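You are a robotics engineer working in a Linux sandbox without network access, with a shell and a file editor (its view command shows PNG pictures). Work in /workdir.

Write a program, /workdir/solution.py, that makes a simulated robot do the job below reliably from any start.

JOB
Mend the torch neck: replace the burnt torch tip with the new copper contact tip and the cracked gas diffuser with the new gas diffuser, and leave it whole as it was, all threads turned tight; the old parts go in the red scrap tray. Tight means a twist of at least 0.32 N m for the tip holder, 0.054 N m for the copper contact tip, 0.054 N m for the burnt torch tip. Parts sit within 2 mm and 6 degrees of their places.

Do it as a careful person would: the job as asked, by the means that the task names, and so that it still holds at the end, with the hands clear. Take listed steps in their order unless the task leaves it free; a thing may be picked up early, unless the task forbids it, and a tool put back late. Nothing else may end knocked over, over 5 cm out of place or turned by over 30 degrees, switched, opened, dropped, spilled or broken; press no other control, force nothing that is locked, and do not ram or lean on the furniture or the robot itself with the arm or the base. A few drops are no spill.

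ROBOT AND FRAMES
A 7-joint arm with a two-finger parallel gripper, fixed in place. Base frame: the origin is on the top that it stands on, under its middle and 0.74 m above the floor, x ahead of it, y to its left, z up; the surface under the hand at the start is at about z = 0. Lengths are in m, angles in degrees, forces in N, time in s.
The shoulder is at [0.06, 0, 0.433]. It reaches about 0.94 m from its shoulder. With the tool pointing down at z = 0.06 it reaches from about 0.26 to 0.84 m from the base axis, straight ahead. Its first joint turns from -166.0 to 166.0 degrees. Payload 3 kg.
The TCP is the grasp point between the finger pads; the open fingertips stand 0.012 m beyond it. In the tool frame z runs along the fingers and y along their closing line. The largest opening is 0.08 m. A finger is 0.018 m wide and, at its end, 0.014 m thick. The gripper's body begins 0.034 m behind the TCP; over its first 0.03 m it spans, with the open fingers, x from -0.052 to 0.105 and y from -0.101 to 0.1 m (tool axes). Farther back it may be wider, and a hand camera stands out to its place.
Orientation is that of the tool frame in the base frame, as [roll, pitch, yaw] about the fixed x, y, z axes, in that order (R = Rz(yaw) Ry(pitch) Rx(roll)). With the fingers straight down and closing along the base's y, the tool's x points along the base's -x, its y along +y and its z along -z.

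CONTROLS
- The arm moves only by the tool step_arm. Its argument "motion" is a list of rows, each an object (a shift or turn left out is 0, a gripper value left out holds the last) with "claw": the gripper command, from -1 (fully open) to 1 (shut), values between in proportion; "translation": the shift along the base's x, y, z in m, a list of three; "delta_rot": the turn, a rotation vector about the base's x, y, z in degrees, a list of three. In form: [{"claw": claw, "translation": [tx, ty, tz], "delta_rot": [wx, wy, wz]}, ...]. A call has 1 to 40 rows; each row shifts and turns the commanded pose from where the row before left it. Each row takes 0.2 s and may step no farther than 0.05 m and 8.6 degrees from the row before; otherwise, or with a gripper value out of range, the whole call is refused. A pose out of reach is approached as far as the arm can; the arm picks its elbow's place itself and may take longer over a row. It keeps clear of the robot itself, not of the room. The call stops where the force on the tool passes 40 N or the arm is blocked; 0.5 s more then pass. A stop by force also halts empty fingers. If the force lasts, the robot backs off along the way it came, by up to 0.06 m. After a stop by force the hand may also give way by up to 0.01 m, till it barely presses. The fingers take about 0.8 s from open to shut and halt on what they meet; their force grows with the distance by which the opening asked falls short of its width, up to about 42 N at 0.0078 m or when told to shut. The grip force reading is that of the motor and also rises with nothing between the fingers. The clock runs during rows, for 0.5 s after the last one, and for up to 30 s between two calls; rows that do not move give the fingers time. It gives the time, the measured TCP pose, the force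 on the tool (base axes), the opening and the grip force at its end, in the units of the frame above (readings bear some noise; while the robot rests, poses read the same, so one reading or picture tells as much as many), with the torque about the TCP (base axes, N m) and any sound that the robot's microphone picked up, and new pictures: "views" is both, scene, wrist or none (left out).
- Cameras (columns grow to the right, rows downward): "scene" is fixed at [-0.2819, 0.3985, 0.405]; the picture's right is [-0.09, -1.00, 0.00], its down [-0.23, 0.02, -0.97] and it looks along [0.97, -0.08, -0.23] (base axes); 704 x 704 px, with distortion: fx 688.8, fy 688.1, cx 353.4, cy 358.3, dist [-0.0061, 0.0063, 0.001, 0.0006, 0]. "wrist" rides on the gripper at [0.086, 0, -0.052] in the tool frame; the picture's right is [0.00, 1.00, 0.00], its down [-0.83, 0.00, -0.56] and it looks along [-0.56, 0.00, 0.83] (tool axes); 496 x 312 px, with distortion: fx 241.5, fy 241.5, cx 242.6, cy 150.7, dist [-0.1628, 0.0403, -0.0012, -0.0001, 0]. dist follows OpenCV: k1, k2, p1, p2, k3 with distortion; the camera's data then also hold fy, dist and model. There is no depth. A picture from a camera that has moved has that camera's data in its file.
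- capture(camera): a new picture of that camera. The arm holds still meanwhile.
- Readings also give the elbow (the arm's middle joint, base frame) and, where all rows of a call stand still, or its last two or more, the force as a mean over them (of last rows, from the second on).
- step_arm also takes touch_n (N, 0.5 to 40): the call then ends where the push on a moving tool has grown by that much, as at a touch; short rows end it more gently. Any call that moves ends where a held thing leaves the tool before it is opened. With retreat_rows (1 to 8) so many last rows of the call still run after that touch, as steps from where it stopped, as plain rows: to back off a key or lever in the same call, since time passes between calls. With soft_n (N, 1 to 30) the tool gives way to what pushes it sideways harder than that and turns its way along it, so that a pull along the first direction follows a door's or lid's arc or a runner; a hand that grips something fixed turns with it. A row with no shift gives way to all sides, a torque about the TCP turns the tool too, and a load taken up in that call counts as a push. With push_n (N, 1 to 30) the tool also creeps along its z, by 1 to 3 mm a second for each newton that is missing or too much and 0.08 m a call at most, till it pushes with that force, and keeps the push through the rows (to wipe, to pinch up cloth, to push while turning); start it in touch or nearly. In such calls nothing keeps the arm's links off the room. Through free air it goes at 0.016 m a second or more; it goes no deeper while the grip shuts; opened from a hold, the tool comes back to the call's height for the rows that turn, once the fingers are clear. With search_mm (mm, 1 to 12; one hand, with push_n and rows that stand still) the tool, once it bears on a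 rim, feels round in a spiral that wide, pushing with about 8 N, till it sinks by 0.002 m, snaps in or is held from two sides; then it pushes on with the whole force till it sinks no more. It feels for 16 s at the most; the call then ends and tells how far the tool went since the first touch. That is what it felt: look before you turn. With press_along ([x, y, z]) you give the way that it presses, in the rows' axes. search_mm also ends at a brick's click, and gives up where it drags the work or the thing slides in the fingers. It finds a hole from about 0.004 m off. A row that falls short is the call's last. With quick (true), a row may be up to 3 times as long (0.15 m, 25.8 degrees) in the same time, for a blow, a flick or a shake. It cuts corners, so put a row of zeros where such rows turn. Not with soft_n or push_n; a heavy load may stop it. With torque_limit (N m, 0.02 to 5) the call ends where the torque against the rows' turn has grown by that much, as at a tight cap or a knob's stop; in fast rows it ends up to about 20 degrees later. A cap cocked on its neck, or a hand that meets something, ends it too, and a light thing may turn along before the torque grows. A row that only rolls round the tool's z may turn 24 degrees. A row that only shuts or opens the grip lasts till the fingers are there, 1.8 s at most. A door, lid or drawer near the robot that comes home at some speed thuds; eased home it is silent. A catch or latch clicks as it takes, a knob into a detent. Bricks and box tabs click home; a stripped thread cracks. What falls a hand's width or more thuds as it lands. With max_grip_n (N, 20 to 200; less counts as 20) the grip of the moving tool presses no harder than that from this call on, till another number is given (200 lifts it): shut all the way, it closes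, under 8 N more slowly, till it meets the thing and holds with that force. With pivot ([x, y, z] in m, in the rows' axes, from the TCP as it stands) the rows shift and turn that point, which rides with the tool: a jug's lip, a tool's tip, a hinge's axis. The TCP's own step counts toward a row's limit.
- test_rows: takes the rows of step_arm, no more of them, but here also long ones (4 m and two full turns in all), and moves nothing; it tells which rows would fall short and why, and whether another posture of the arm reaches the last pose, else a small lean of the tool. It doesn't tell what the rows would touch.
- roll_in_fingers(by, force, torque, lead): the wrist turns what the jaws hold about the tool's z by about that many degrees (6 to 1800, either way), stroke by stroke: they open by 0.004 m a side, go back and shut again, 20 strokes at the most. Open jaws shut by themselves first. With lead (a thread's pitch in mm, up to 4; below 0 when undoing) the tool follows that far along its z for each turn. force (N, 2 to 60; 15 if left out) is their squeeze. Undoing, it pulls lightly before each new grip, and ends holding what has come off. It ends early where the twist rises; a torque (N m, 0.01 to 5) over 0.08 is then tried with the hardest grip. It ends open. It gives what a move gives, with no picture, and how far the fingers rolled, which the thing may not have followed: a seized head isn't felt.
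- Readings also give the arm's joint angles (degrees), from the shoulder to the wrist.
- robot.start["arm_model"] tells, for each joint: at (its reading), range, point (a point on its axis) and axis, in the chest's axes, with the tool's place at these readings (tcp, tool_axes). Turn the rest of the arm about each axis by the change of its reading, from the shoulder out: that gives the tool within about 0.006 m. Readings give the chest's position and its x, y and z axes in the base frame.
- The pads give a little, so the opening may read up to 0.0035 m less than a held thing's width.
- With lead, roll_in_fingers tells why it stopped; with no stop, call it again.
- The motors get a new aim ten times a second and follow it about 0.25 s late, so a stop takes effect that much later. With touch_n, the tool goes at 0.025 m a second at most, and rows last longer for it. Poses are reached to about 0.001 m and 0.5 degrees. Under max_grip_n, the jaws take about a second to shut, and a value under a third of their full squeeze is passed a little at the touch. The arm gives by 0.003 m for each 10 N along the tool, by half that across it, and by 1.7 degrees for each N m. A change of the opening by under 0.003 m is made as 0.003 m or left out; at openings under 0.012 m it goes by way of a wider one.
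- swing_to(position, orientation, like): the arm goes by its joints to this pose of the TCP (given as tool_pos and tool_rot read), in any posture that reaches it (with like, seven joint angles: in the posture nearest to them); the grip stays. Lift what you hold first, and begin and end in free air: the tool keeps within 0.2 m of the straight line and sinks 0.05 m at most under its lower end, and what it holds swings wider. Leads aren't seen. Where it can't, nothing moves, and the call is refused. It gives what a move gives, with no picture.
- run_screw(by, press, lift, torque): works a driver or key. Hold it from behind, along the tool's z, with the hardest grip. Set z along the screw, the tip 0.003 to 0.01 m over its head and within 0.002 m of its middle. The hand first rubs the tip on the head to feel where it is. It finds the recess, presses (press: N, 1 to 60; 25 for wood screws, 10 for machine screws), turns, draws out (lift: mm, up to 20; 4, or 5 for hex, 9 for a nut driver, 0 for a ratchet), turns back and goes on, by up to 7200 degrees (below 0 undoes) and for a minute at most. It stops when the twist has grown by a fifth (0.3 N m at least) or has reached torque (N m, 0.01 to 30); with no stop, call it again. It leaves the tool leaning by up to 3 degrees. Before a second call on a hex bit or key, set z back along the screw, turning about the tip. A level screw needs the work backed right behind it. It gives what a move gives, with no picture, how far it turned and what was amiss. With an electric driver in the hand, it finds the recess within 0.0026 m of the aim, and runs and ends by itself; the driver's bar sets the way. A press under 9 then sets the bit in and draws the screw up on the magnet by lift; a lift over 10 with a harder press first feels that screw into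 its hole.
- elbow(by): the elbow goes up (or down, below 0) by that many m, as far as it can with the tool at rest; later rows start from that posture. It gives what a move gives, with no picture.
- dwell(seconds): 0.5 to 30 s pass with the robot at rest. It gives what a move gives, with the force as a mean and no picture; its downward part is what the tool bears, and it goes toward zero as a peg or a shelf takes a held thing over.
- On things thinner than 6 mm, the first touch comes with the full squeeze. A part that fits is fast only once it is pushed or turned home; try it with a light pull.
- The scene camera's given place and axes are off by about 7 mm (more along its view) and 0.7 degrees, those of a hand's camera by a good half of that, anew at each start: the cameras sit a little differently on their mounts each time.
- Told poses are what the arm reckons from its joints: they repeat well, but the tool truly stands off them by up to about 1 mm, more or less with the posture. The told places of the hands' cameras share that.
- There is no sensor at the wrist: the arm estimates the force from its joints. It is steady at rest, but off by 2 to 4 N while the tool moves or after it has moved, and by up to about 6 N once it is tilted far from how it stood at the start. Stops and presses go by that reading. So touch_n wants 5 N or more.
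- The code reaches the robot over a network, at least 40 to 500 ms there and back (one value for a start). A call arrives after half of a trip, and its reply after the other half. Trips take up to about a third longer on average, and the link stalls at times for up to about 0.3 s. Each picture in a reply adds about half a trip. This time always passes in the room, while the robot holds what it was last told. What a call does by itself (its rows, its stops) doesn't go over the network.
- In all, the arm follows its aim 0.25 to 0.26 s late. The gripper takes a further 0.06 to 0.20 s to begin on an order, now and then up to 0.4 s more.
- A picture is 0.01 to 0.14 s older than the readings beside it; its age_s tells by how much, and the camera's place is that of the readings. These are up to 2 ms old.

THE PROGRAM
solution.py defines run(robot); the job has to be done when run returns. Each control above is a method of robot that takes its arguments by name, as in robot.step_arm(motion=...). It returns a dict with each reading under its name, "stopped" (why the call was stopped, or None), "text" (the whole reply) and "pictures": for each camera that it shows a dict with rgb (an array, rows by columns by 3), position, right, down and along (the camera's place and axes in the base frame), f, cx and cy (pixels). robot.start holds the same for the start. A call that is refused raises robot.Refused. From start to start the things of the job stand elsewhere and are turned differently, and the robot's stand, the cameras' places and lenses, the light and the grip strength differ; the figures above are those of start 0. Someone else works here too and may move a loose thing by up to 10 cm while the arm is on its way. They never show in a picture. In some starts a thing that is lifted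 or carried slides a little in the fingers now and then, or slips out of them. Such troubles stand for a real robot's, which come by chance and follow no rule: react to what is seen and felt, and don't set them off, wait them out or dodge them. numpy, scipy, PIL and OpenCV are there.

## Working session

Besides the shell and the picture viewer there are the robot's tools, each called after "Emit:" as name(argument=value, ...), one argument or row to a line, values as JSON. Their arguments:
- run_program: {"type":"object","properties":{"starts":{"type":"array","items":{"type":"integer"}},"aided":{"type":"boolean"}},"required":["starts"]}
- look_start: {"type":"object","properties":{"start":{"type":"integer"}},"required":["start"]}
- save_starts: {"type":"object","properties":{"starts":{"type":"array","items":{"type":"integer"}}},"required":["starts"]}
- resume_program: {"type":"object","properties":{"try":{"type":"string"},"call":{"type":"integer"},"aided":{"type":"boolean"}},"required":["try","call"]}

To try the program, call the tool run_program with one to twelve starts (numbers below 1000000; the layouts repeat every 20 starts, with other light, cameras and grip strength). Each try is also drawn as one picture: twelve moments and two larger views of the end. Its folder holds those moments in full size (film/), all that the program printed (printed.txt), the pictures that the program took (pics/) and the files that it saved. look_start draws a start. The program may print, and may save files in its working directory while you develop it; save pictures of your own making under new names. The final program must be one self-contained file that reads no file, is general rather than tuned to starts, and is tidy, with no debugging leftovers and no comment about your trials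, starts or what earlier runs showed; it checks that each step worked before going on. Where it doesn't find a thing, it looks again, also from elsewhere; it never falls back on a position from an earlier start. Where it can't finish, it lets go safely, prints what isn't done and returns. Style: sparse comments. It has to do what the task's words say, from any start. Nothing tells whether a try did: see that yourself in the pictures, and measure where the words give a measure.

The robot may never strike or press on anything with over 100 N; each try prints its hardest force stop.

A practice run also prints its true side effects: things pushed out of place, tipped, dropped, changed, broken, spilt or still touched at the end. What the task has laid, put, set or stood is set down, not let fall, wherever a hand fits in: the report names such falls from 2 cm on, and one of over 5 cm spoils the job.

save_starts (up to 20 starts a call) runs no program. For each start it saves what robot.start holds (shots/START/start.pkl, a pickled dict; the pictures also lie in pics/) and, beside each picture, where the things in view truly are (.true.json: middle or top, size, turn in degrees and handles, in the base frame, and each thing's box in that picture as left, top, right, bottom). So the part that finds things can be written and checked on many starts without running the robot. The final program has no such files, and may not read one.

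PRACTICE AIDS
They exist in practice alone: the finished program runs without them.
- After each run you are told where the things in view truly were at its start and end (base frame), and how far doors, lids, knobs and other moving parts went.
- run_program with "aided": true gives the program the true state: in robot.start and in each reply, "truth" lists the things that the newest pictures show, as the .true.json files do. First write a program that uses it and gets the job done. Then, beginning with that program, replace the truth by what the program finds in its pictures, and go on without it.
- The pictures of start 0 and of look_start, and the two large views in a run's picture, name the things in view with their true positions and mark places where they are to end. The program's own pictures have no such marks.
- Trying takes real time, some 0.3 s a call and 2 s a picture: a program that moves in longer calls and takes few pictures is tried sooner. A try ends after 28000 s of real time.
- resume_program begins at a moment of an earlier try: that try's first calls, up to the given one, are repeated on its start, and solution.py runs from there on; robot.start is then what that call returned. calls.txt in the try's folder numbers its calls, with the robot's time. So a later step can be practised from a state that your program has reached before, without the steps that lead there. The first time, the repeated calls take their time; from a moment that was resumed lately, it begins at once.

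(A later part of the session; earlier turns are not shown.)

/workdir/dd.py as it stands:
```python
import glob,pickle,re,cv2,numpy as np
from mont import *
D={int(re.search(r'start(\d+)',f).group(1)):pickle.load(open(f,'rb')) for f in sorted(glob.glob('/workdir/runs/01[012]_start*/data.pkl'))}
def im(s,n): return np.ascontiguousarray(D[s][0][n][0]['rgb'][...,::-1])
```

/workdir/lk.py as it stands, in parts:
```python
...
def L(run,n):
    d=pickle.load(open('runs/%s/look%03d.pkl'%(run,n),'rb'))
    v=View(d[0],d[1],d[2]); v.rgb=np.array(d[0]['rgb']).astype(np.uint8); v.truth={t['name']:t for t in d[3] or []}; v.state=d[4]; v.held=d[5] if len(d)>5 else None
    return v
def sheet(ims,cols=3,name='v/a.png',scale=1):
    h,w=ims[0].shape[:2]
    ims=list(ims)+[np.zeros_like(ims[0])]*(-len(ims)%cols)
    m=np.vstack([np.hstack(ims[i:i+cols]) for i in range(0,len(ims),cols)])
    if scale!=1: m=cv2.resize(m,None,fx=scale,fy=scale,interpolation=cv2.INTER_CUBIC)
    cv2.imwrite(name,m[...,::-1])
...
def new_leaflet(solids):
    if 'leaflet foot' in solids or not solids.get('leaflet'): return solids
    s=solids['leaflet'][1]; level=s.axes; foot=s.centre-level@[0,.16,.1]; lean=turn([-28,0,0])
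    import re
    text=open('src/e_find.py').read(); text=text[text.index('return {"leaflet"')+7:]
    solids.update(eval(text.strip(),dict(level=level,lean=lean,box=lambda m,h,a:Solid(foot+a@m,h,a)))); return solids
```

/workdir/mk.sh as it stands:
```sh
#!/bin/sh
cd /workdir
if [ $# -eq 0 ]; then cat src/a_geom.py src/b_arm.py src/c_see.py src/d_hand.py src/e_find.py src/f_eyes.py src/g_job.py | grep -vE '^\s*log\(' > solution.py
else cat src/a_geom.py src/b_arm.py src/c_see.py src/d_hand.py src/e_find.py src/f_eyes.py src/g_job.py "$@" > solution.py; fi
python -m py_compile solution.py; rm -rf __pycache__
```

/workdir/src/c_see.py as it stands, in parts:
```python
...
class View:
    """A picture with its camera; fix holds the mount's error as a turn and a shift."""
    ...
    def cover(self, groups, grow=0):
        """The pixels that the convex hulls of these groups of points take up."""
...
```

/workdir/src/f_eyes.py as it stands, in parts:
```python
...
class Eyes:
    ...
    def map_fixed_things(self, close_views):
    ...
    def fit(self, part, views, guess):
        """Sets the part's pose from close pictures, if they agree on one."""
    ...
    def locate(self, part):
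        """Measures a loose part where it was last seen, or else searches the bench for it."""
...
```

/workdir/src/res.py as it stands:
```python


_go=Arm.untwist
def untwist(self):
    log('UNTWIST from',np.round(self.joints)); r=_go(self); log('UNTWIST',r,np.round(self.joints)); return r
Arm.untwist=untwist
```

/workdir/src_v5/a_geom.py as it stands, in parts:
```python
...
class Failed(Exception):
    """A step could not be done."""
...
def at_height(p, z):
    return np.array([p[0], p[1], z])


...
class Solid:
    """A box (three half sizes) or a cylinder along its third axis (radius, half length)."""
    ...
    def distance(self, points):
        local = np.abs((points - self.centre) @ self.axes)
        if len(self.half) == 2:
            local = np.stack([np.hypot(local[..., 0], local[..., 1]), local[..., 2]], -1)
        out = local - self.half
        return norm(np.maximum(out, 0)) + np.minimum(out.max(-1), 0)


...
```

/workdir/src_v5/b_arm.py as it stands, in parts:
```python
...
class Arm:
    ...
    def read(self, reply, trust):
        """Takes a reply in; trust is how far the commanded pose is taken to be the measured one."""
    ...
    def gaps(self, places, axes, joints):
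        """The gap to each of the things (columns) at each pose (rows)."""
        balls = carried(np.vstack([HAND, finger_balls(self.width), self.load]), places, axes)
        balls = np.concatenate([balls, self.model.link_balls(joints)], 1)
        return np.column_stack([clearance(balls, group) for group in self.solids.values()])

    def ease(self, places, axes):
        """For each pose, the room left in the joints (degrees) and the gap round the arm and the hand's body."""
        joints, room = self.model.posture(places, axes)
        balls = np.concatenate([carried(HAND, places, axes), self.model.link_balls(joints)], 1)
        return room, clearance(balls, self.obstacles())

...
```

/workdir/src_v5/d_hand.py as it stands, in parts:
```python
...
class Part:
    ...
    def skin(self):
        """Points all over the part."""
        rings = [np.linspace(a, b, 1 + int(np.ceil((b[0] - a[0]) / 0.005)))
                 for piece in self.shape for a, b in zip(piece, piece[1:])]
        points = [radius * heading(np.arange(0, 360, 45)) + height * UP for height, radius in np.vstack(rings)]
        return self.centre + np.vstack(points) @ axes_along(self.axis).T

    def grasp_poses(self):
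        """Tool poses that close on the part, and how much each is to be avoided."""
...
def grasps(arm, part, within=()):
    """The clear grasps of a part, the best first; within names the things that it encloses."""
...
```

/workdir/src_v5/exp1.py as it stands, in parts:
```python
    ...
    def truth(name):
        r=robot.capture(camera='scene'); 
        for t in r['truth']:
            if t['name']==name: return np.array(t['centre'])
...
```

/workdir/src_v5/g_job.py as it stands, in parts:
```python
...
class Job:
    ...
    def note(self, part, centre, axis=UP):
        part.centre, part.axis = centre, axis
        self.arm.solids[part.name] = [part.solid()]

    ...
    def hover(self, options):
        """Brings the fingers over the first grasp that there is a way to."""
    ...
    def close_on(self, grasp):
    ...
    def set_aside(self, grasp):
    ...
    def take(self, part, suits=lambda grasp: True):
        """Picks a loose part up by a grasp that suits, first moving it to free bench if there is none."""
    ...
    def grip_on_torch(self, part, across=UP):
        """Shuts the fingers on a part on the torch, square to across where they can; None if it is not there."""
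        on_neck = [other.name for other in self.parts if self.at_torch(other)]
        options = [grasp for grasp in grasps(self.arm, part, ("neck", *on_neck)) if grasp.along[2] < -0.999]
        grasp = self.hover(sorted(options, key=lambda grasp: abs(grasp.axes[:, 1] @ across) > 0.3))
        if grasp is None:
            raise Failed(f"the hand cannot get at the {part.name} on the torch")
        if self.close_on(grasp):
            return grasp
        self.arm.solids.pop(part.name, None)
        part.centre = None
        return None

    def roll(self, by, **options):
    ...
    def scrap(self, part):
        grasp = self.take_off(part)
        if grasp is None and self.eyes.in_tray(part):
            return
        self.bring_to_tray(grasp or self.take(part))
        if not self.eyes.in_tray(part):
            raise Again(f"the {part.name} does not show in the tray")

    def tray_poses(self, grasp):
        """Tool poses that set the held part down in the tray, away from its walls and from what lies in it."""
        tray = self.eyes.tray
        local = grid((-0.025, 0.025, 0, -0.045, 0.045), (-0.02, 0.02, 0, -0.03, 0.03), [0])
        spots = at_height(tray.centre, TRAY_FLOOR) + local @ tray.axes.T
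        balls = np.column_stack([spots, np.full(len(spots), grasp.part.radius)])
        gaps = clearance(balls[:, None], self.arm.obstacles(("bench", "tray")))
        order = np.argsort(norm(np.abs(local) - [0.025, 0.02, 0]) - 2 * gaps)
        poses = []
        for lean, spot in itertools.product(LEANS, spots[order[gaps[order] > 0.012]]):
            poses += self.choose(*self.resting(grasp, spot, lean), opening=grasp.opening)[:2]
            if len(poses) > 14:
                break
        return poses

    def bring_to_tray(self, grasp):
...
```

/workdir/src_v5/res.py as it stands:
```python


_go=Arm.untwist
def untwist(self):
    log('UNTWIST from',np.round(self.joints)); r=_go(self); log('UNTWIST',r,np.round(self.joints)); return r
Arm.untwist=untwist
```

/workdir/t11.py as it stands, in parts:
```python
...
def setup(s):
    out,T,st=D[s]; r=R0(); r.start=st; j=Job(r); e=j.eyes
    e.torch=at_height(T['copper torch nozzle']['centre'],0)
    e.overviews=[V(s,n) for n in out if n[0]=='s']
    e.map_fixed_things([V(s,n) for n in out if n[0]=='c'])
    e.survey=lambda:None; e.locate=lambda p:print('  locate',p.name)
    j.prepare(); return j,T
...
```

```bash
cd /workdir && python - <<'E'
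import re
p='src/g_job.py'; s=open(p).read()
old=s[s.index("        options = [grasp for grasp in grasps(self.arm, part, (\"neck\""):s.index("        self.arm.solids.pop(part.name, None)\n        part.centre = None")]
new='''        options = [grasp for grasp in grasps(self.arm, part, ("neck", *on_neck)) if grasp.along[2] < -0.999]
        options.sort(key=lambda grasp: abs(grasp.axes[:, 1] @ across) > 0.3)
        for _ in range(2):
            grasp = self.hover(options)
            if grasp is None:
                raise Failed(f"the hand cannot get at the {part.name} on the torch")
            if self.close_on(grasp):
                return grasp
            options.sort(key=grasp.like)
'''
s=s.replace(old,new)
s=s.replace('''            return
        self.bring_to_tray(grasp or self.take(part))
''','''            return
        if part is self.old_diffuser and part.centre is None:
            self.uncover(part)
        self.bring_to_tray(grasp or self.take(part))
''')
s=s.replace('''    def tray_poses(self, grasp):''','''    def uncover(self, part):
        """Looks for a part that has come away inside the nozzle; if it has not fallen out, the nozzle hides it."""
        try:
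            self.eyes.locate(part)
        except Failed:
            grasp = self.take(self.nozzle)
            self.note(part, at_height(self.nozzle.centre, part.half))
            self.set_aside(grasp)

    def tray_poses(self, grasp):''')
open(p,'w').write(s)
E
cat t32.py; cat src/a_geom.py
```

```text
from t11 import *
import time
for run,lay,groups in (('040_start304',4,[(23,24,26),(23,26,27),(26,27,30)]),('032_start144',4,[(38,39,40)])):
    j,T=setup(lay); p=j.new_tip
    for g in groups:
        V=[L(run,n) for n in g]; j.arm.solids=new_leaflet({k:[Solid(*s) for s in x] for k,x in V[0].state[1].items()}); j.arm.solids.pop(p.name,None)
        sp=[j.eyes.spot(p,[v]) for v in V]; t=V[0].truth['copper contact tip']
        ok=j.eyes.fit(p,V,np.array(t['centre'])+[0.002,0.002,0.006]); print(run,g,[len(s) for s in sp],ok,p.centre,p.axis,p.end_known,t['centre'],t['yaw'])
    j.note(p,p.centre,p.axis); t0=time.time(); G=grasps(j.arm,p); print(len(G),'grasps',time.time()-t0)
    for x in G[:4]: print('  ',x.place,yaw_and_lean(x.axes),x.opening,x.along)
    if not G: print('nudge',[(b,e,yaw_and_lean(a)) for b,e,a in itertools.islice(nudges(j.arm,p,np.random.default_rng(0)),2)])
"""Mend the torch neck: swap the contact tip and the gas diffuser, then press the nozzle back on."""
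import contextlib
import functools
import itertools

import cv2
import numpy as np
from scipy.optimize import least_squares
from scipy.spatial.transform import Rotation

UP = np.array([0.0, 0.0, 1.0])
FINGER_END = 0.012


class Failed(Exception):
    """A step could not be done."""


    """A step did not work and has to be begun anew."""


class Blocked(Again):
    """The arm did not get where it was sent."""


class Dropped(Again):
    """The held part left the fingers."""


# ---------------------------------------------------------------- geometry

def norm(v):
    return np.linalg.norm(v, axis=-1)


def unit(v):
    return np.asarray(v, float) / norm(v)[..., None]


def turn(vector):
    return Rotation.from_rotvec(vector, degrees=True).as_matrix()


def turn_between(a, b):
    return Rotation.from_matrix(b @ np.swapaxes(a, -1, -2)).as_rotvec(degrees=True)


def heading(angle):
    a = np.radians(angle)
    return np.stack([np.cos(a), np.sin(a), 0 * a], -1)


def bearing(v):
    return np.degrees(np.arctan2(v[..., 1], v[..., 0]))


def wrap(angle):
    return (angle + 180) % 360 - 180


def at_height(p, z):
    return np.array([p[0], p[1], z])


def grid(*axes):
    return np.array(list(itertools.product(*axes)), float)


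def axes_along(z):
    """A frame whose third axis is z."""
    x = unit(np.cross(UP if abs(z[2]) < 0.9 else [0, 1, 0], z))
    return np.column_stack([x, np.cross(z, x), z])


def tool_axes(yaw, pitch=0.0, roll=0.0):
    """Fingers down with the camera's side toward yaw; pitch raises the camera's side."""
    return turn(yaw * UP) @ turn([180, 0, 0]) @ turn([0, pitch, 0]) @ turn([roll, 0, 0])


def yaw_and_lean(axes):
    side = np.cross(-UP, axes[:, 2])
    lean = side / max(norm(side), 1e-9) * np.degrees(np.arctan2(norm(side), -axes[2, 2]))
    return np.array([bearing((turn(-lean) @ axes)[:, 0]), lean[0], lean[1]])


def from_yaw_and_lean(values):
    values = np.atleast_2d(values)
    lean = np.column_stack([values[:, 1:], np.zeros(len(values))])
    return turn(lean) @ turn(values[:, :1] * UP) @ turn([180, 0, 0])


class Solid:
    """A box (three half sizes) or a cylinder along its third axis (radius, half length)."""

    def __init__(self, centre, half, axes=np.eye(3)):
        self.centre, self.half, self.axes = np.array(centre, float), np.array(half, float), axes
        if len(half) == 3:
            corners = grid(*[(-1, 1)] * 3) * self.half
        else:
            ring = 1.04 * half[0] * heading(np.arange(0, 360, 30))
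            corners = np.vstack([ring - half[1] * UP, ring + half[1] * UP])
        self.corners = self.centre + corners @ axes.T
        self.low, self.high = self.corners.min(0), self.corners.max(0)

    def distance(self, points):
        local = np.abs((points - self.centre) @ self.axes)
        if len(self.half) == 2:
            local = np.stack([np.hypot(local[..., 0], local[..., 1]), local[..., 2]], -1)
        out = local - self.half
        return norm(np.maximum(out, 0)) + np.minimum(out.max(-1), 0)


def post(place, radius, bottom, top):
    return Solid(at_height(place, (bottom + top) / 2), (radius, (top - bottom) / 2))


def clearance(balls, solids, far=0.03):
    """For each set of balls (x, y, z, radius), the least gap to the solids, capped at far."""
    gaps = np.full(balls.shape[:-1], far)
    lowest = balls[..., 2] - balls[..., 3] - far
    for solid in solids:
        near = lowest < solid.high[2]
        some = balls[near]
        reach = some[:, 3:] + far
        close = ((some[:, :2] > solid.low[:2] - reach) & (some[:, :2] < solid.high[:2] + reach)).all(1)
        near[near] = close
        gaps[near] = np.minimum(gaps[near], solid.distance(some[close, :3]) - some[close, 3])
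    return gaps.min(-1)


def carried(balls, places, axes):
    """Balls given in the tool's frame, at each of the tool's poses."""
    centres = places[:, None] + balls[:, :3] @ np.swapaxes(axes, 1, 2)
    return np.concatenate([centres, np.broadcast_to(balls[:, 3:], centres.shape[:2] + (1,))], 2)


def finger_balls(opening, fine=1):
    """Points of the fingers in the tool's frame; fine divides the steps between them."""
    x, out, level, side = grid(np.linspace(-0.009, 0.009, 3 * fine + 1), np.linspace(0, 1, 2 * fine + 1),
                               np.linspace(0, 5, 5 * fine + 1), (-1, 1)).T
    z, inner, outer = [np.interp(level, range(6), values) for values in (
        (0.012, 0.006, 0, -0.008, -0.016, -0.025), (0, 0, 0, 0, 0.002, 0.004),
        (0.014, 0.014, 0.014, 0.016, 0.021, 0.027))]
    return np.column_stack([x, side * (opening / 2 + inner + out * (outer - inner)), z, 0 * z])


def fingers_pass(begin, end, axes, opening, solids):
    """Whether the fingers get from begin to end without meeting the solids, not even with a corner."""
    places = np.linspace(begin, end, 2 + int(norm(end - begin) / 0.003))
    return any(clearance(carried(finger_balls(opening, fine), places, axes[None]), solids, 0.007).min() > least
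               for fine, least in ((1, 0.006), (3, 0.0007)))


def fingers_at(places, axes, openings):
    shut = finger_balls(0.0001)
    balls = carried(shut, places, axes)
    balls[..., :3] += np.sign(shut[:, 1:2]) * (axes[:, :, 1] * np.reshape(openings, (-1, 1)) / 2)[:, None]
    return balls


def hand_balls():
    span = np.linspace(-0.091, 0.091, 19)
    body = [(side * x, y, z, 0.01) for side in (-1, 1) for y in span
            for x, z in ((0.003, -0.044), (0.011, -0.044), (0.014, -0.058), (0.018, -0.074), (0.022, -0.09))]
    box = grid((-0.034, -0.046), (-0.024, -0.012, 0, 0.012, 0.024), (-0.051, -0.065, -0.08, -0.095), (0.007,))
    camera = grid((-0.01, 0, 0.01), (-0.01, 0, 0.01), (-0.022, -0.013, -0.004), (0.008,))
    camera[:, :3] = camera[:, :3] @ turn([0, -34, 0]).T + [0.086, 0, -0.052]
    bracket = np.linspace([0.035, 0, -0.1, 0.012], [0.085, 0, -0.07, 0.012], 6)
    wrist = [(0, 0, -0.125, 0.05), (0, 0, -0.17, 0.058), (0, 0, -0.21, 0.062), (0, 0, -0.235, 0.055),
             (0, 0.065, -0.125, 0.032), (0, -0.065, -0.125, 0.032)]
    return np.vstack([body, box, camera, bracket, wrist])


HAND = hand_balls()
FOREARM = np.array([(0, -0.01, 0.056), (0, 0.045, 0.062), (0, 0.085, 0.052), (0.05, 0.085, 0.045), (0.1, 0.08, 0.045),
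                    (0.14, 0.07, 0.045), (0.18, 0.05, 0.056), (0.22, 0, 0.062), (0.29, 0, 0.062)])
BENCH = Solid((0, 0, -0.5), (3, 3, 0.5))
PEDESTAL = Solid((-0.065, 0, 0.05), (0.235, 0.23, 0.055))


class Kinematics:
    def __init__(self, start):
        model = start["arm_model"]
        chest, origin = np.array(start["chest axes"], float).T, np.array(start["chest position"], float)
        self.rest = np.array(model["at"], float)
        self.low, self.high = np.array(model["range"], float).T
        self.points = np.array(model["point"]) @ chest.T + origin
        self.axes = unit(np.array(model["axis"]) @ chest.T)
        self.tcp = chest @ model["tcp"] + origin
        self.tool = Rotation.from_matrix(chest @ np.array(model["tool_axes"]).T).as_matrix()
        self.skew = np.cross(np.eye(3), self.axes[:, None])

    def forward(self, joints):
        angles = np.radians(joints - self.rest)[..., None, None]
        turns = np.eye(3) + np.sin(angles) * self.skew + (1 - np.cos(angles)) * (self.skew @ self.skew)
        frame, shift = np.tile(np.eye(3), (len(joints), 1, 1)), np.zeros((len(joints), 3))
        points, axes = np.empty((2, len(joints), 7, 3))
        for i in range(7):
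            points[:, i], axes[:, i] = frame @ self.points[i] + shift, frame @ self.axes[i]
            frame = frame @ turns[:, i]
            shift = points[:, i] - frame @ self.points[i]
        return frame @ self.tcp + shift, frame @ self.tool, points, axes

    @staticmethod
    def rates(tcp, points, hinges):
        return np.concatenate([np.cross(hinges, tcp[:, None] - points), 0.3 * hinges], 2)

    def solve(self, places, axes, joints, rounds):
        """Least-motion inverse kinematics; also tells the degrees left to the nearest joint limit."""
        for _ in range(rounds):
            tcp, tool, points, hinges = self.forward(joints)
            error = np.hstack([places - tcp, 0.3 * np.radians(turn_between(tool, axes))])
            rates = self.rates(tcp, points, hinges)
            square = np.swapaxes(rates, 1, 2) @ rates + 1e-5 * np.eye(6)
            step = np.degrees(rates @ np.linalg.solve(square, error[..., None]))[..., 0]
            joints = joints + step * np.minimum(1, 15 / (np.abs(step).max(1, keepdims=True) + 1e-9))
        return joints, np.where(norm(error) < 0.002, self.room(joints), -np.inf)

    def room(self, joints):
        return np.minimum(np.minimum(joints - self.low, self.high - joints).min(-1), joints[..., 3] - 33)

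    def posture(self, places, axes):
        """The plain elbow-up posture for each pose."""
        way = bearing(places - self.points[0])
        seeds = np.tile([0.0, 30, 0, 125, 0, 25, 0], (len(places), 1))
        seeds[:, 0] = way
        middle = (self.low[6] + self.high[6]) / 2
        yaws = np.array([yaw_and_lean(a)[0] for a in axes])
        seeds[:, 6] = middle + wrap(way - yaws + 180 - middle)
        return self.solve(places, axes, seeds, 20)

    def elbow_sweep(self, joints):
        """The postures that the arm may pass as its elbow rises with the tool at rest."""
        track = [joints]
        place, axes = self.forward(joints[None])[:2]
        for side in (-1, 1):
            at, way, top = joints[None], None, -np.inf
            for _ in range(40):
                tcp, _, points, hinges = self.forward(at)
                top = max(top, points[0, 3, 2])
                if points[0, 3, 2] < top - 0.01 or self.room(at)[0] < 0:
                    break
                track.append(at[0])
                idle = np.linalg.svd(self.rates(tcp, points, hinges)[0])[0][:, -1]
                way = idle * (side if way is None else np.sign(idle @ way))
                at = self.solve(place, axes, at + 10 * way, 2)[0]
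        return np.array(track)

    def link_balls(self, joints):
        _, _, points, axes = self.forward(joints)
        back, side, radius = FOREARM.T[..., None]
        centres = points[:, None, 4] - back * axes[:, None, 4] + side * axes[:, None, 5]
        return np.concatenate([centres, np.broadcast_to(radius, centres.shape[:2] + (1,))], 2)
```

```bash
cd /workdir && ./mk.sh src/dbg.py src/res.py && cat lk.py t11.py | head -70 && python t32.py && ls runs/040_start304 | head -5
```

```text
import pickle, numpy as np, cv2, sys
src=''.join(open('src/%s.py'%n).read() for n in ('a_geom','b_arm','c_see','d_hand','e_find','f_eyes','g_job'))
exec(src); log=print
np.set_printoptions(precision=4,suppress=True)
def L(run,n):
    d=pickle.load(open('runs/%s/look%03d.pkl'%(run,n),'rb'))
    v=View(d[0],d[1],d[2]); v.rgb=np.array(d[0]['rgb']).astype(np.uint8); v.truth={t['name']:t for t in d[3] or []}; v.state=d[4]; v.held=d[5] if len(d)>5 else None
    return v
def sheet(ims,cols=3,name='v/a.png',scale=1):
    h,w=ims[0].shape[:2]
    ims=list(ims)+[np.zeros_like(ims[0])]*(-len(ims)%cols)
    m=np.vstack([np.hstack(ims[i:i+cols]) for i in range(0,len(ims),cols)])
    if scale!=1: m=cv2.resize(m,None,fx=scale,fy=scale,interpolation=cv2.INTER_CUBIC)
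    cv2.imwrite(name,m[...,::-1])
def eyes_for(v):
    e=Eyes.__new__(Eyes); a=Arm.__new__(Arm); e.arm=a; e.torch=v.state[0]; e.fix=np.zeros(6)
    a.solids={k:[Solid(*s) for s in g] for k,g in v.state[1].items()}
    return e
def new_leaflet(solids):
    if 'leaflet foot' in solids or not solids.get('leaflet'): return solids
    s=solids['leaflet'][1]; level=s.axes; foot=s.centre-level@[0,.16,.1]; lean=turn([-28,0,0])
    import re
    text=open('src/e_find.py').read(); text=text[text.index('return {"leaflet"')+7:]
    solids.update(eval(text.strip(),dict(level=level,lean=lean,box=lambda m,h,a:Solid(foot+a@m,h,a)))); return solids
from lk import *
from dd import D
FIX=pickle.load(open('fix.pkl','rb'))
log=lambda *a:None
import lk; lk.log=log
class R0: pass
def V(s,n):
    pic,p,R,w,_=D[s][0][n]; return View(pic,FIX[s][0],hand=(p,R,w))
def setup(s):
    out,T,st=D[s]; r=R0(); r.start=st; j=Job(r); e=j.eyes
    e.torch=at_height(T['copper torch nozzle']['centre'],0)
    e.overviews=[V(s,n) for n in out if n[0]=='s']
    e.map_fixed_things([V(s,n) for n in out if n[0]=='c'])
    e.survey=lambda:None; e.locate=lambda p:print('  locate',p.name)
    j.prepare(); return j,T
if __name__=='__main__':
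  for s in sorted(D):
    j,T=setup(s); e=j.eyes; o=[]
    for p,n in ((j.new_tip,'copper contact tip'),(j.new_diffuser,'new gas diffuser')):
        o.append(None if p.centre is None else int(1000*norm((p.centre-T[n]['centre'])[:2])))
    fs=e.free_spots(j.nozzle)
    d=[int(1000*norm(fs[:40,:2]-np.array(T[n]['centre'])[:2]).min()) for n in ('copper contact tip','new gas diffuser')]
    cnt=[]
    for p in (j.old_tip,j.old_diffuser):
        g=Grasp(p,p.centre+p.hold*UP,tool_axes(0),2*p.radius+.014); j.arm.solids.pop(p.name); ps=j.tray_poses(g); cnt.append((len(ps),int(np.degrees(np.arccos(min(1,-ps[0][1][2,2])))) if ps else None))
        if ps: j.note(p,ps[0][0]+ps[0][1]@g.offset); cnt.append(np.round(1000*(p.centre-e.tray.centre)@e.tray.axes)[:2])
    print(s,o,len(fs),d,cnt,'tray r %.2f'%norm(e.tray.centre))
040_start304 (23, 24, 26) [1, 1, 1] True [0.7478 0.3442 0.0057] [ 0.1547 -0.988   0.    ] True [0.747, 0.345, 0.006] -171.0
040_start304 (23, 26, 27) [1, 1, 1] True [0.7477 0.3444 0.0057] [ 0.1624 -0.9867  0.    ] False [0.747, 0.345, 0.006] -171.0
040_start304 (26, 27, 30) [1, 1, 1] True [0.7474 0.3444 0.0057] [ 0.1642 -0.9864  0.    ] False [0.747, 0.345, 0.006] -171.0
0 grasps 2.3768134117126465
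nudge []
032_start144 (38, 39, 40) [1, 1, 1] True [0.7171 0.2668 0.0057] [0.9959 0.0906 0.    ] True [0.717, 0.266, 0.006] -85.0
0 grasps 1.8072278499603271
nudge [(array([0.6761, 0.2592, 0.0172]), array([0.7238, 0.2443, 0.0172]), array([106.1704,  50.6186,   8.8374])), (array([0.6813, 0.2533, 0.0183]), array([0.7311, 0.2579, 0.0183]), array([131.7838,  37.4852,  21.3665]))]
calls.txt
film
film.png
log.txt
look001.pkl
```

Emit:
run_program(
  starts=[389,304],
  aided=true,
)

```text
start 389: the program ran to its end; ended at 720 s after 227 calls; force stops 0; side effects: none; picture: runs/041_start389/film.png
truly, at the start (base frame, m): new gas diffuser middle [0.582, 0.573, 0.01], turned -89.0 degrees; copper contact tip middle [0.27, 0.589, 0.006], turned 176.0 degrees; copper torch nozzle middle [0.353, 0.495, 0.101], turned 45.0 degrees; burnt torch tip middle [0.353, 0.495, 0.119], turned 45.0 degrees; scrap top [0.212, 0.339, 0.004], turned 45.0 degrees
truly, at the end (base frame, m): copper contact tip middle [0.353, 0.495, 0.119], turned -36.0 degrees; copper torch nozzle middle [0.353, 0.495, 0.101], turned 95.0 degrees; burnt torch tip middle [0.207, 0.308, 0.023], turned -56.0 degrees; cracked gas diffuser middle [0.214, 0.372, 0.014], turned 75.0 degrees; scrap top [0.212, 0.339, 0.004], turned 45.0 degrees; red scrap tray middle [0.212, 0.339, 0.015], turned 45.0 degrees; torch leaflet middle [0.058, 0.601, 0.133], turned 52.0 degrees
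The torch neck is mended.

start 304: the program ran to its end; ended at 715 s after 240 calls; force stops 0; side effects: none; picture: runs/041_start304/film.png
truly, at the start (base frame, m): new gas diffuser middle [0.746, 0.023, 0.01], turned -164.0 degrees; copper contact tip middle [0.792, 0.283, 0.006], turned 98.0 degrees; copper torch nozzle middle [0.55, 0.15, 0.101], turned 0.0 degrees; scrap top [0.34, 0.14, 0.004], turned 0.0 degrees; torch leaflet middle [0.521, 0.352, 0.133], turned 5.0 degrees; red scrap tray middle [0.34, 0.14, 0.015], turned 0.0 degrees
truly, at the end (base frame, m): copper contact tip middle [0.55, 0.15, 0.119], turned -87.0 degrees; copper torch nozzle middle [0.551, 0.149, 0.101], turned 50.0 degrees; burnt torch tip middle [0.316, 0.12, 0.023], turned 110.0 degrees; cracked gas diffuser middle [0.365, 0.159, 0.014], turned 151.0 degrees; scrap top [0.34, 0.14, 0.004], turned 0.0 degrees; torch leaflet middle [0.521, 0.352, 0.133], turned 5.0 degrees; red scrap tray middle [0.34, 0.14, 0.015], turned 0.0 degrees
The torch neck is mended.
```

```bash
cd /workdir && ./sm.sh runs/041_start* && grep -n "TRUE TIP" runs/041_start304/log.txt | head -3; grep -n "TRUE TIP" runs/040_start304/log.txt | head -3; grep -c . runs/040_start389/calls.txt; sed -n 25,50p runs/040_start389/calls.txt | cut -c1-100
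```

```text
041_start304 cal 10 0.18 #remove_n #scrap -900 -620 tray 0.88 #scrap tray 1.01 #tighten_ 42T 
 fit_diff meas/1 st 1.1 m 20.1 a 0.3 f 0.5 #fit_tip meas/1 st 0.7 meas/1 st 0.6 m 1.7 a 1.7 900 536T 2T f 0.7 #fit_nozz meas/1 st 0.1 m 14.1 a 14.1 f 0.4
041_start389 cal 10 0.25 #remove_n #scrap -900 -620 tray 0.82 #scrap tray 1.04 #tighten_ 1T 
 fit_diff meas/1 st 0.4 m -0.3 a -0.3 f 0.6 #fit_tip meas/1 st 0.2 m 0.6 a 0.5 900 820 2T 22T f 0.9 #fit_nozz meas/1 st 0.3 m 6.8 a 6.8 f 0.5
3:     TRUE TIP [0.792, 0.283, 0.006] yaw 98.0 tilt 90
220:     TRUE TIP [0.794, 0.283, 0.006] yaw -7.0 tilt 91
222:     TRUE TIP [0.794, 0.283, 0.031] yaw -7.0 tilt 91 inhand err [ 0.6 -0.1  0.7]
3:     TRUE TIP [0.792, 0.283, 0.006] yaw 98.0 tilt 90
205:     TRUE TIP [0.747, 0.345, 0.006] yaw -171.0 tilt 90
266
25 36.4 s step_arm
26 36.6 s capture
27 39.6 s step_arm
28 39.8 s capture
29 42.8 s step_arm
30 43.8 s elbow
31 43.9 s capture
32 45.7 s step_arm
33 47.1 s elbow
34 47.2 s capture
35 52.2 s step_arm
36 53.9 s step_arm
37 56.6 s step_arm
38 57.4 s step_arm
39 58.3 s step_arm
40 59.2 s step_arm
41 61.0 s step_arm
42 62.9 s step_arm
43 64.8 s step_arm
44 68.5 s step_arm
45 74.5 s step_arm
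46 76.4 s step_arm
47 80.2 s step_arm
48 81.4 s step_arm
49 83.3 s step_arm
50 86.8 s step_arm
```

```bash
cd /workdir && ls shots | tr '\n' ' ' | cut -c1-600; echo; sed -n 1,22p runs/040_start389/log.txt | cut -c1-170; sed -n 48,75p runs/040_start389/log.txt | grep -v TRUE | cut -c1-130; grep -n -E "=====|look 2[0-9]|look 19" runs/040_start304/log.txt | cut -c1-100; sed -n 195,204p runs/040_start304/log.txt | cut -c1-130
```

```text
0 1 10 1018 11 12 13 14 15 16 17 18 19 2 208 21 24 3 300 301 302 303 304 305 306 307 308 309 310 311 312 313 314 315 316 317 318 320 321 322 323 324 325 326 327 328 329 330 331 332 333 334 335 336 337 338 339 340 341 342 343 344 345 346 347 348 349 35 350 351 352 353 354 355 356 357 358 359 360 361 362 363 364 365 366 367 368 369 370 371 372 373 374 375 376 377 378 379 38 380 381 382 383 384 385 386 387 388 389 390 391 392 393 394 395 396 397 398 399 4 5 54 6 7 8 9 

  .0 n>_jinit>__init__>__init__ t 0.0 [0.452, 0.1211, 0.3509] [-180, 0, 180] F [0.0, 0.0, 0.0] w 0.0799
     TRUE DIF [0.582, 0.573, 0.01] yaw -89.0 tilt 0
     TRUE TIP [0.27, 0.589, 0.006] yaw 176.0 tilt 90
     TRUE NOZ [0.353, 0.495, 0.101] yaw 45.0 tilt 0
     TRUE otip [0.353, 0.495, 0.119] yaw 45.0 tilt 0
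  .1 work>prepare>survey>move t 0.8 [0.4518, 0.1212, 0.3603] [-180, 0, 180] F [0.4, 1.2, -0.5] w 0.0799
  .2 urvey>find_torch>go>travel t 3.5 [0.2021, 0.2975, 0.3805] [-180, 0, -124] F [0.4, 0.5, -0.2] w 0.0799
     TRUE red scrap tray [0.212, 0.339, 0.015] yaw 45.0 tilt 0
     TRUE torch leaflet [0.058, 0.601, 0.133] yaw 52.0 tilt 0
  look 1 [47, -38, 18, 161, 13, 57, -2]
  .4 _torch>look_down>go>travel t 9.9 [0.33, 0.4513, 0.3596] [180, -12, 59] F [-0.4, -0.3, 1.7] w 0.0799
     TRUE odif [0.353, 0.495, 0.097] yaw 45.0 tilt 0
  look 2 [67, -3, -8, 137, -1, 34, -180]
  .6 survey>look_down>go>travel t 11.9 [0.3847, 0.5516, 0.3598] [-180, -30, 60] F [0.4, 0.2, 1.3] w 0.0799
  look 3 [70, 12, -9, 127, 7, 12, -186]
  .8 survey>look_down>go>travel t 13.8 [0.4354, 0.6384, 0.3595] [180, -40, 59] F [-0.8, -0.7, 0.2] w 0.0799
  look 4 [65, 26, -5, 109, 9, 5, -187]
  .10 survey>calibrate>go>travel t 17.0 [0.3947, 0.4709, 0.2498] [-180, 0, 55] F [0.7, -0.5, 0.2] w 0.0799
  look 5 [63, 20, -9, 122, 5, 39, -184]
  .12 survey>calibrate>go>travel t 18.9 [0.3543, 0.5007, 0.1693] [180, 0, 55] F [1.4, 0.6, 1.4] w 0.0799
  look 6 [67, 30, -7, 120, 7, 30, -180]
  .14 survey>calibrate>go>travel t 22.5 [0.3543, 0.5011, 0.1696] [180, 0, -36] F [0.7, 0.1, 1.1] w 0.0799
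calibrated 10 0.1801
 > survey [0.3537 0.4946 0.    ] [0.106  0.3548 0.1305 0.0008 0.0054 0.0002] 53.3s
===== remove_nozzle
  .35 ached>reach>spread>open_to t 52.2 [0.3534, 0.4999, 0.1702] [-180, 0, 145] F [-0.5, 0.3, 1.2] w 0.041
  .36 st_reached>reach>go>travel t 53.9 [0.3543, 0.4944, 0.1665] [-180, 0, 165] F [0.6, -0.1, 0.4] w 0.041
 > hover nozzle off [ 0.    -0.     0.013] along [ 0.  0. -1.] open 0.041 3.6s
  .37 _on_torch>close_on>descend t 56.6 [0.3534, 0.4945, 0.1195] [-180, 0, 165] F [-0.7, -0.8, 1.6] w 0.041
  .38 ch>close_on>descend>settle t 57.4 [0.3532, 0.4944, 0.1205] [180, 0, 165] F [0.9, -0.1, 1.9] w 0.041
  .39 ch>close_on>descend>settle t 58.3 [0.3537, 0.4943, 0.1195] [-180, 0, 165] F [0.6, -0.5, 2.6] w 0.041
  .40 ch>close_on>descend>settle t 59.2 [0.3535, 0.4944, 0.1199] [-180, 0, 165] F [0.1, 0.3, 2.9] w 0.041
  .41 _on_torch>close_on>descend t 61.0 [0.3543, 0.4951, 0.1139] [180, 0, 165] F [1.2, 1.0, 1.0] w 0.041
  .42 rip_on_torch>close_on>shut t 62.9 [0.3542, 0.4952, 0.1139] [180, 0, 165] F [1.1, 1.2, 1.1] w 0.027
  .43 e_nozzle>take_off>lift_off t 64.8 [0.3533, 0.4951, 0.1243] [180, 0, 165] F [0.8, -1.8, -3.5] w 0.027
  .44 zle>take_off>lift_off>move t 68.5 [0.3537, 0.4957, 0.2105] [180, 0, 165] F [0.0, 0.6, 0.5] w 0.027 heard: pop
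  .45 reached><lambda>>go>travel t 74.5 [0.4338, 0.2752, 0.0874] [-180, 0, -145] F [0.7, -0.2, -0.2] w 0.027
  .46 set_aside>put_down>descend t 76.4 [0.4332, 0.2741, 0.0634] [-180, 0, -145] F [0.6, -0.5, -0.5] w 0.027
  .47 set_aside>put_down>descend t 80.2 [0.434, 0.2747, 0.0521] [180, 0, -145] F [0.5, -0.3, 2.4] w 0.027 stopped in row 15: TOUCH
  .48 own>release>let_go>open_to t 81.4 [0.4332, 0.2743, 0.0523] [180, 0, -145] F [1.0, 0.9, 1.1] w 0.041
  .49 t_down>release>let_go>move t 83.3 [0.4329, 0.2735, 0.1043] [180, 0, -145] F [0.2, 0.4, 1.1] w 0.041
===== scrap
  .50 ached>reach>spread>open_to t 86.8 [0.433, 0.2736, 0.1042] [180, 0, -145] F [0.1, 0.4, 1.0] w 0.0248
  .51 st_reached>reach>go>travel t 89.7 [0.3533, 0.4946, 0.1642] [180, 0, -150] F [0.4, 0.0, 1.8] w 0.0248
51:===== remove_nozzle
71:===== scrap
111:===== scrap
138:===== tighten_holder
150:===== fit_diffuser
153:  look 19 [4, 63, 4, 78, -24, 46, -56]
157:  look 20 [-12, 58, 17, 91, -25, 34, -122]
159:  look 21 [-14, 56, 13, 102, -47, 12, -143]
166:  look 22 [-5, 60, 7, 86, -11, 35, -172]
202:===== fit_tip
206:  look 23 [23, 71, -12, 66, 60, 44, 75]
210:  look 24 [28, 81, -18, 43, 20, 59, 94]
214:  look 25 [26, 61, -11, 58, 27, 62, 88]
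218:  look 26 [10, 74, 19, 49, -4, 62, -101]
220:  look 27 [16, 70, 14, 45, -15, 66, -113]
223:  look 28 [23, 61, -2, 61, -34, 49, -97]
225:  look 29 [12, 40, 4, 95, -25, 38, -106]
  .127 ffuser>release>let_go>move t 340.1 [0.5502, 0.1498, 0.132] [-180, 0, 0] F [2.0, -0.1, -1.9] w 0.0347
  .128 it_diffuser>stands_at>shut t 341.9 [0.5503, 0.1498, 0.1319] [-180, 0, 0] F [2.2, -0.1, -1.5] w 0.0
  .129 reached><lambda>>go>travel t 343.1 [0.5505, 0.1486, 0.1494] [-180, 0, 0] F [2.0, -0.3, -0.7] w 0.0
  .130 diffuser>stands_at>descend t 344.1 [0.5507, 0.1493, 0.1443] [180, 0, 0] F [2.1, 0.3, 0.7] w 0.0
  .131 diffuser>stands_at>descend t 349.9 [0.5509, 0.1494, 0.1205] [180, 0, 0] F [1.2, 1.2, 2.4] w 0.0 stopped in row 26: TOUCH
  .132 it_diffuser>stands_at>move t 351.1 [0.5502, 0.1488, 0.1496] [180, 0, 0] F [0.8, 0.7, 0.4] w 0.0
felt 0.108 0.0005
===== fit_tip
  .133 take>locate>spread>open_to t 352.7 [0.5503, 0.1488, 0.1495] [180, 0, 0] F [1.0, 0.8, 0.5] w 0.0701
  .134 reached><lambda>>go>travel t 361.9 [0.7843, 0.2431, 0.0499] [-180, -30, 80] F [1.0, -0.4, 0.6] w 0.0701
```

```bash
cd /workdir && cat > src/rsm.py <<'E'


import json
_cfg=json.load(open('/workdir/rsm.json'))
_run0=run
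def run(robot):
    st=pickle.load(open('/workdir/shots/%d/start.pkl'%_cfg['start'],'rb'))
    for k in ('arm_model',):
        robot.start.setdefault(k,st[k])
    if 'arm_model' in st:
        class _K(Kinematics):
            def __init__(s,_): _K0.__init__(s,st)
        globals()['_K0']=Kinematics; globals()['Kinematics']=_K
    def P(n): return pickle.load(open('/workdir/runs/%s/look%03d.pkl'%(_cfg['run'],n),'rb'))
    def survey(self):
        d=P(_cfg['look']); self.fix=d[1]; self.torch=d[4][0]
        mk=lambda n:View(P(n)[0],self.fix,P(n)[2])
        self.overviews=[mk(n) for n in (2,3,4)]
        self.map_fixed_things([mk(n) for n in range(5,15)])
    Eyes.survey=survey
    prep=Job.prepare
    def prepare(self):
        prep(self); self.arm.claw=float(np.clip(1-self.arm.width/0.04,-1,1))
        for k,v in _cfg['parts'].items(): self.note(getattr(self,k),np.array(v))
    Job.prepare=prepare
    steps=Job.steps
    Job.steps=lambda self:steps(self)[_cfg['step']:]
    _run0(robot)
E
echo '{"start":389,"run":"040_start389","look":15,"step":1,"parts":{"nozzle":[0.433,0.275,0.039]}}' > rsm.json; ./mk.sh src/dbg.py src/res.py src/rsm.py
```

```text
(no output)
```

Emit:
resume_program(
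  try="040_start389",
  call=49,
  aided=true,
)

```text
start 389: the program ran to its end; ended at 842 s after 274 calls; force stops 0; side effects: none; picture: runs/042_start389/film.png
truly, at the start (base frame, m): new gas diffuser middle [0.582, 0.573, 0.01], turned -89.0 degrees; copper contact tip middle [0.27, 0.589, 0.006], turned 176.0 degrees; copper torch nozzle middle [0.353, 0.495, 0.101], turned 45.0 degrees; burnt torch tip middle [0.353, 0.495, 0.119], turned 45.0 degrees; scrap top [0.212, 0.339, 0.004], turned 45.0 degrees
truly, at the end (base frame, m): copper contact tip middle [0.353, 0.495, 0.119], turned -45.0 degrees; copper torch nozzle middle [0.354, 0.495, 0.101], turned 154.0 degrees; burnt torch tip middle [0.208, 0.308, 0.023], turned -56.0 degrees; cracked gas diffuser middle [0.217, 0.372, 0.014], turned 65.0 degrees; scrap top [0.212, 0.34, 0.004], turned 45.0 degrees; red scrap tray middle [0.212, 0.34, 0.015], turned 45.0 degrees; torch leaflet middle [0.058, 0.601, 0.133], turned 52.0 degrees
The torch neck is mended.
```

```bash
cd /workdir && ./sm.sh runs/042_start389; grep -E "odif|uncover" runs/042_start389/log.txt | cut -c1-130 | head -20
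```

```text
042_start389 #scrap -900 -620 tray 0.85 #scrap tray 0.44 tray 0.44 meas-NO/1 meas-NO/1 meas-NO/1 meas/1 st 0.2 meas/1 st 0.2 tray 1.03 #tighten_ 1T 
 fit_diff meas/1 st 0.4 m 0.5 a 0.5 f 0.8 #fit_tip meas/1 st 0.2 m 0.6 a 0.6 900 527T 2T f 0.6 #fit_nozz meas/1 st 0.0 m 7.6 a 7.6 f 0.6
     TRUE odif [0.433, 0.274, 0.01] yaw 95.0 tilt 0
  .110 uncover>take>close_on>shut t 382.5 [0.4334, 0.2743, 0.0525] [180, 0, 180] F [0.7, -0.2, 1.2] w 0.0266
  .111 scrap>uncover>take>move t 384.4 [0.4342, 0.2747, 0.1044] [180, 0, 180] F [0.8, -0.8, -1.2] w 0.0266
     TRUE odif [0.433, 0.275, 0.01] yaw 95.0 tilt 0
     TRUE odif [0.433, 0.274, 0.042] yaw 95.0 tilt 0 inhand err [ 0.1  0.4 -0.5]
     TRUE odif [0.217, 0.372, 0.059] yaw 65.0 tilt 0 inhand err [ 0.2  0.4 -0.1]
     TRUE odif [0.217, 0.372, 0.025] yaw 65.0 tilt 0 inhand err [-0.1 -0.1 -0.2]
     TRUE odif [0.217, 0.372, 0.014] yaw 65.0 tilt 0 inhand err [-0.5  0.  -0.5]
```

```bash
cd /workdir && cat > t33.py <<'E'
from t11 import *
run,lay,g='040_start304',4,(23,24,26)
j,T=setup(lay); p=j.new_tip
V=[L(run,n) for n in g]; j.arm.solids=new_leaflet({k:[Solid(*s) for s in x] for k,x in V[0].state[1].items()}); j.arm.solids.pop(p.name,None)
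t=V[0].truth['copper contact tip']
ok=j.eyes.fit(p,V,np.array(t['centre'])+[0.002,0.002,0.006]); j.note(p,p.centre,p.axis)
ims=[]
for v in [L(run,n) for n in (23,24,26,28)]:
    im=v.rgb.copy()
    for name in ('leaflet','leaflet foot'):
        for s in j.arm.solids[name]:
            m=v.cover([s.corners]).astype(np.uint8); cv2.drawContours(im,cv2.findContours(m,cv2.RETR_EXTERNAL,cv2.CHAIN_APPROX_SIMPLE)[0],-1,(0,255,0) if name=='leaflet' else (255,0,255),1)
    ims.append(im)
sheet(ims,2)
for name in ('leaflet','leaflet foot'):
    for s in j.arm.solids[name]: print(name,s.centre,s.half,(p.centre-s.centre)@s.axes,s.distance(p.skin()).min())
places,axes,cost=p.grasp_poses(); room,gaps=j.arm.ease(places,axes)
print(len(places),(room>3).sum(),(gaps>0.003).sum(),((room>3)&(gaps>0.003)).sum())
i=np.flatnonzero(room>3); print(np.sort(gaps[i])[-5:])
E
python t33.py
```

```text
leaflet [0.5232 0.3373 0.1482] [0.215 0.009 0.135] [ 0.2244  0.0588 -0.1302] 0.03362216811313309
leaflet [0.5197 0.3866 0.1219] [0.15  0.055 0.135] [ 0.2244  0.0028 -0.1302] 0.06792676005546613
leaflet [0.5185 0.4037 0.1   ] [0.15 0.05 0.1 ] [ 0.2244 -0.0759 -0.0943] 0.06987532998468629
leaflet foot [0.5284 0.2661 0.014 ] [0.212 0.004 0.018] [0.2244 0.0588 0.0218] 0.03918334374289877
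leaflet foot [0.522  0.3539 0.    ] [0.212 0.097 0.002] [ 0.2244 -0.0259  0.0057] 0.00698687947191517
3872 1819 0 0
[-0.0184 -0.0184 -0.0184 -0.018  -0.018 ]
```

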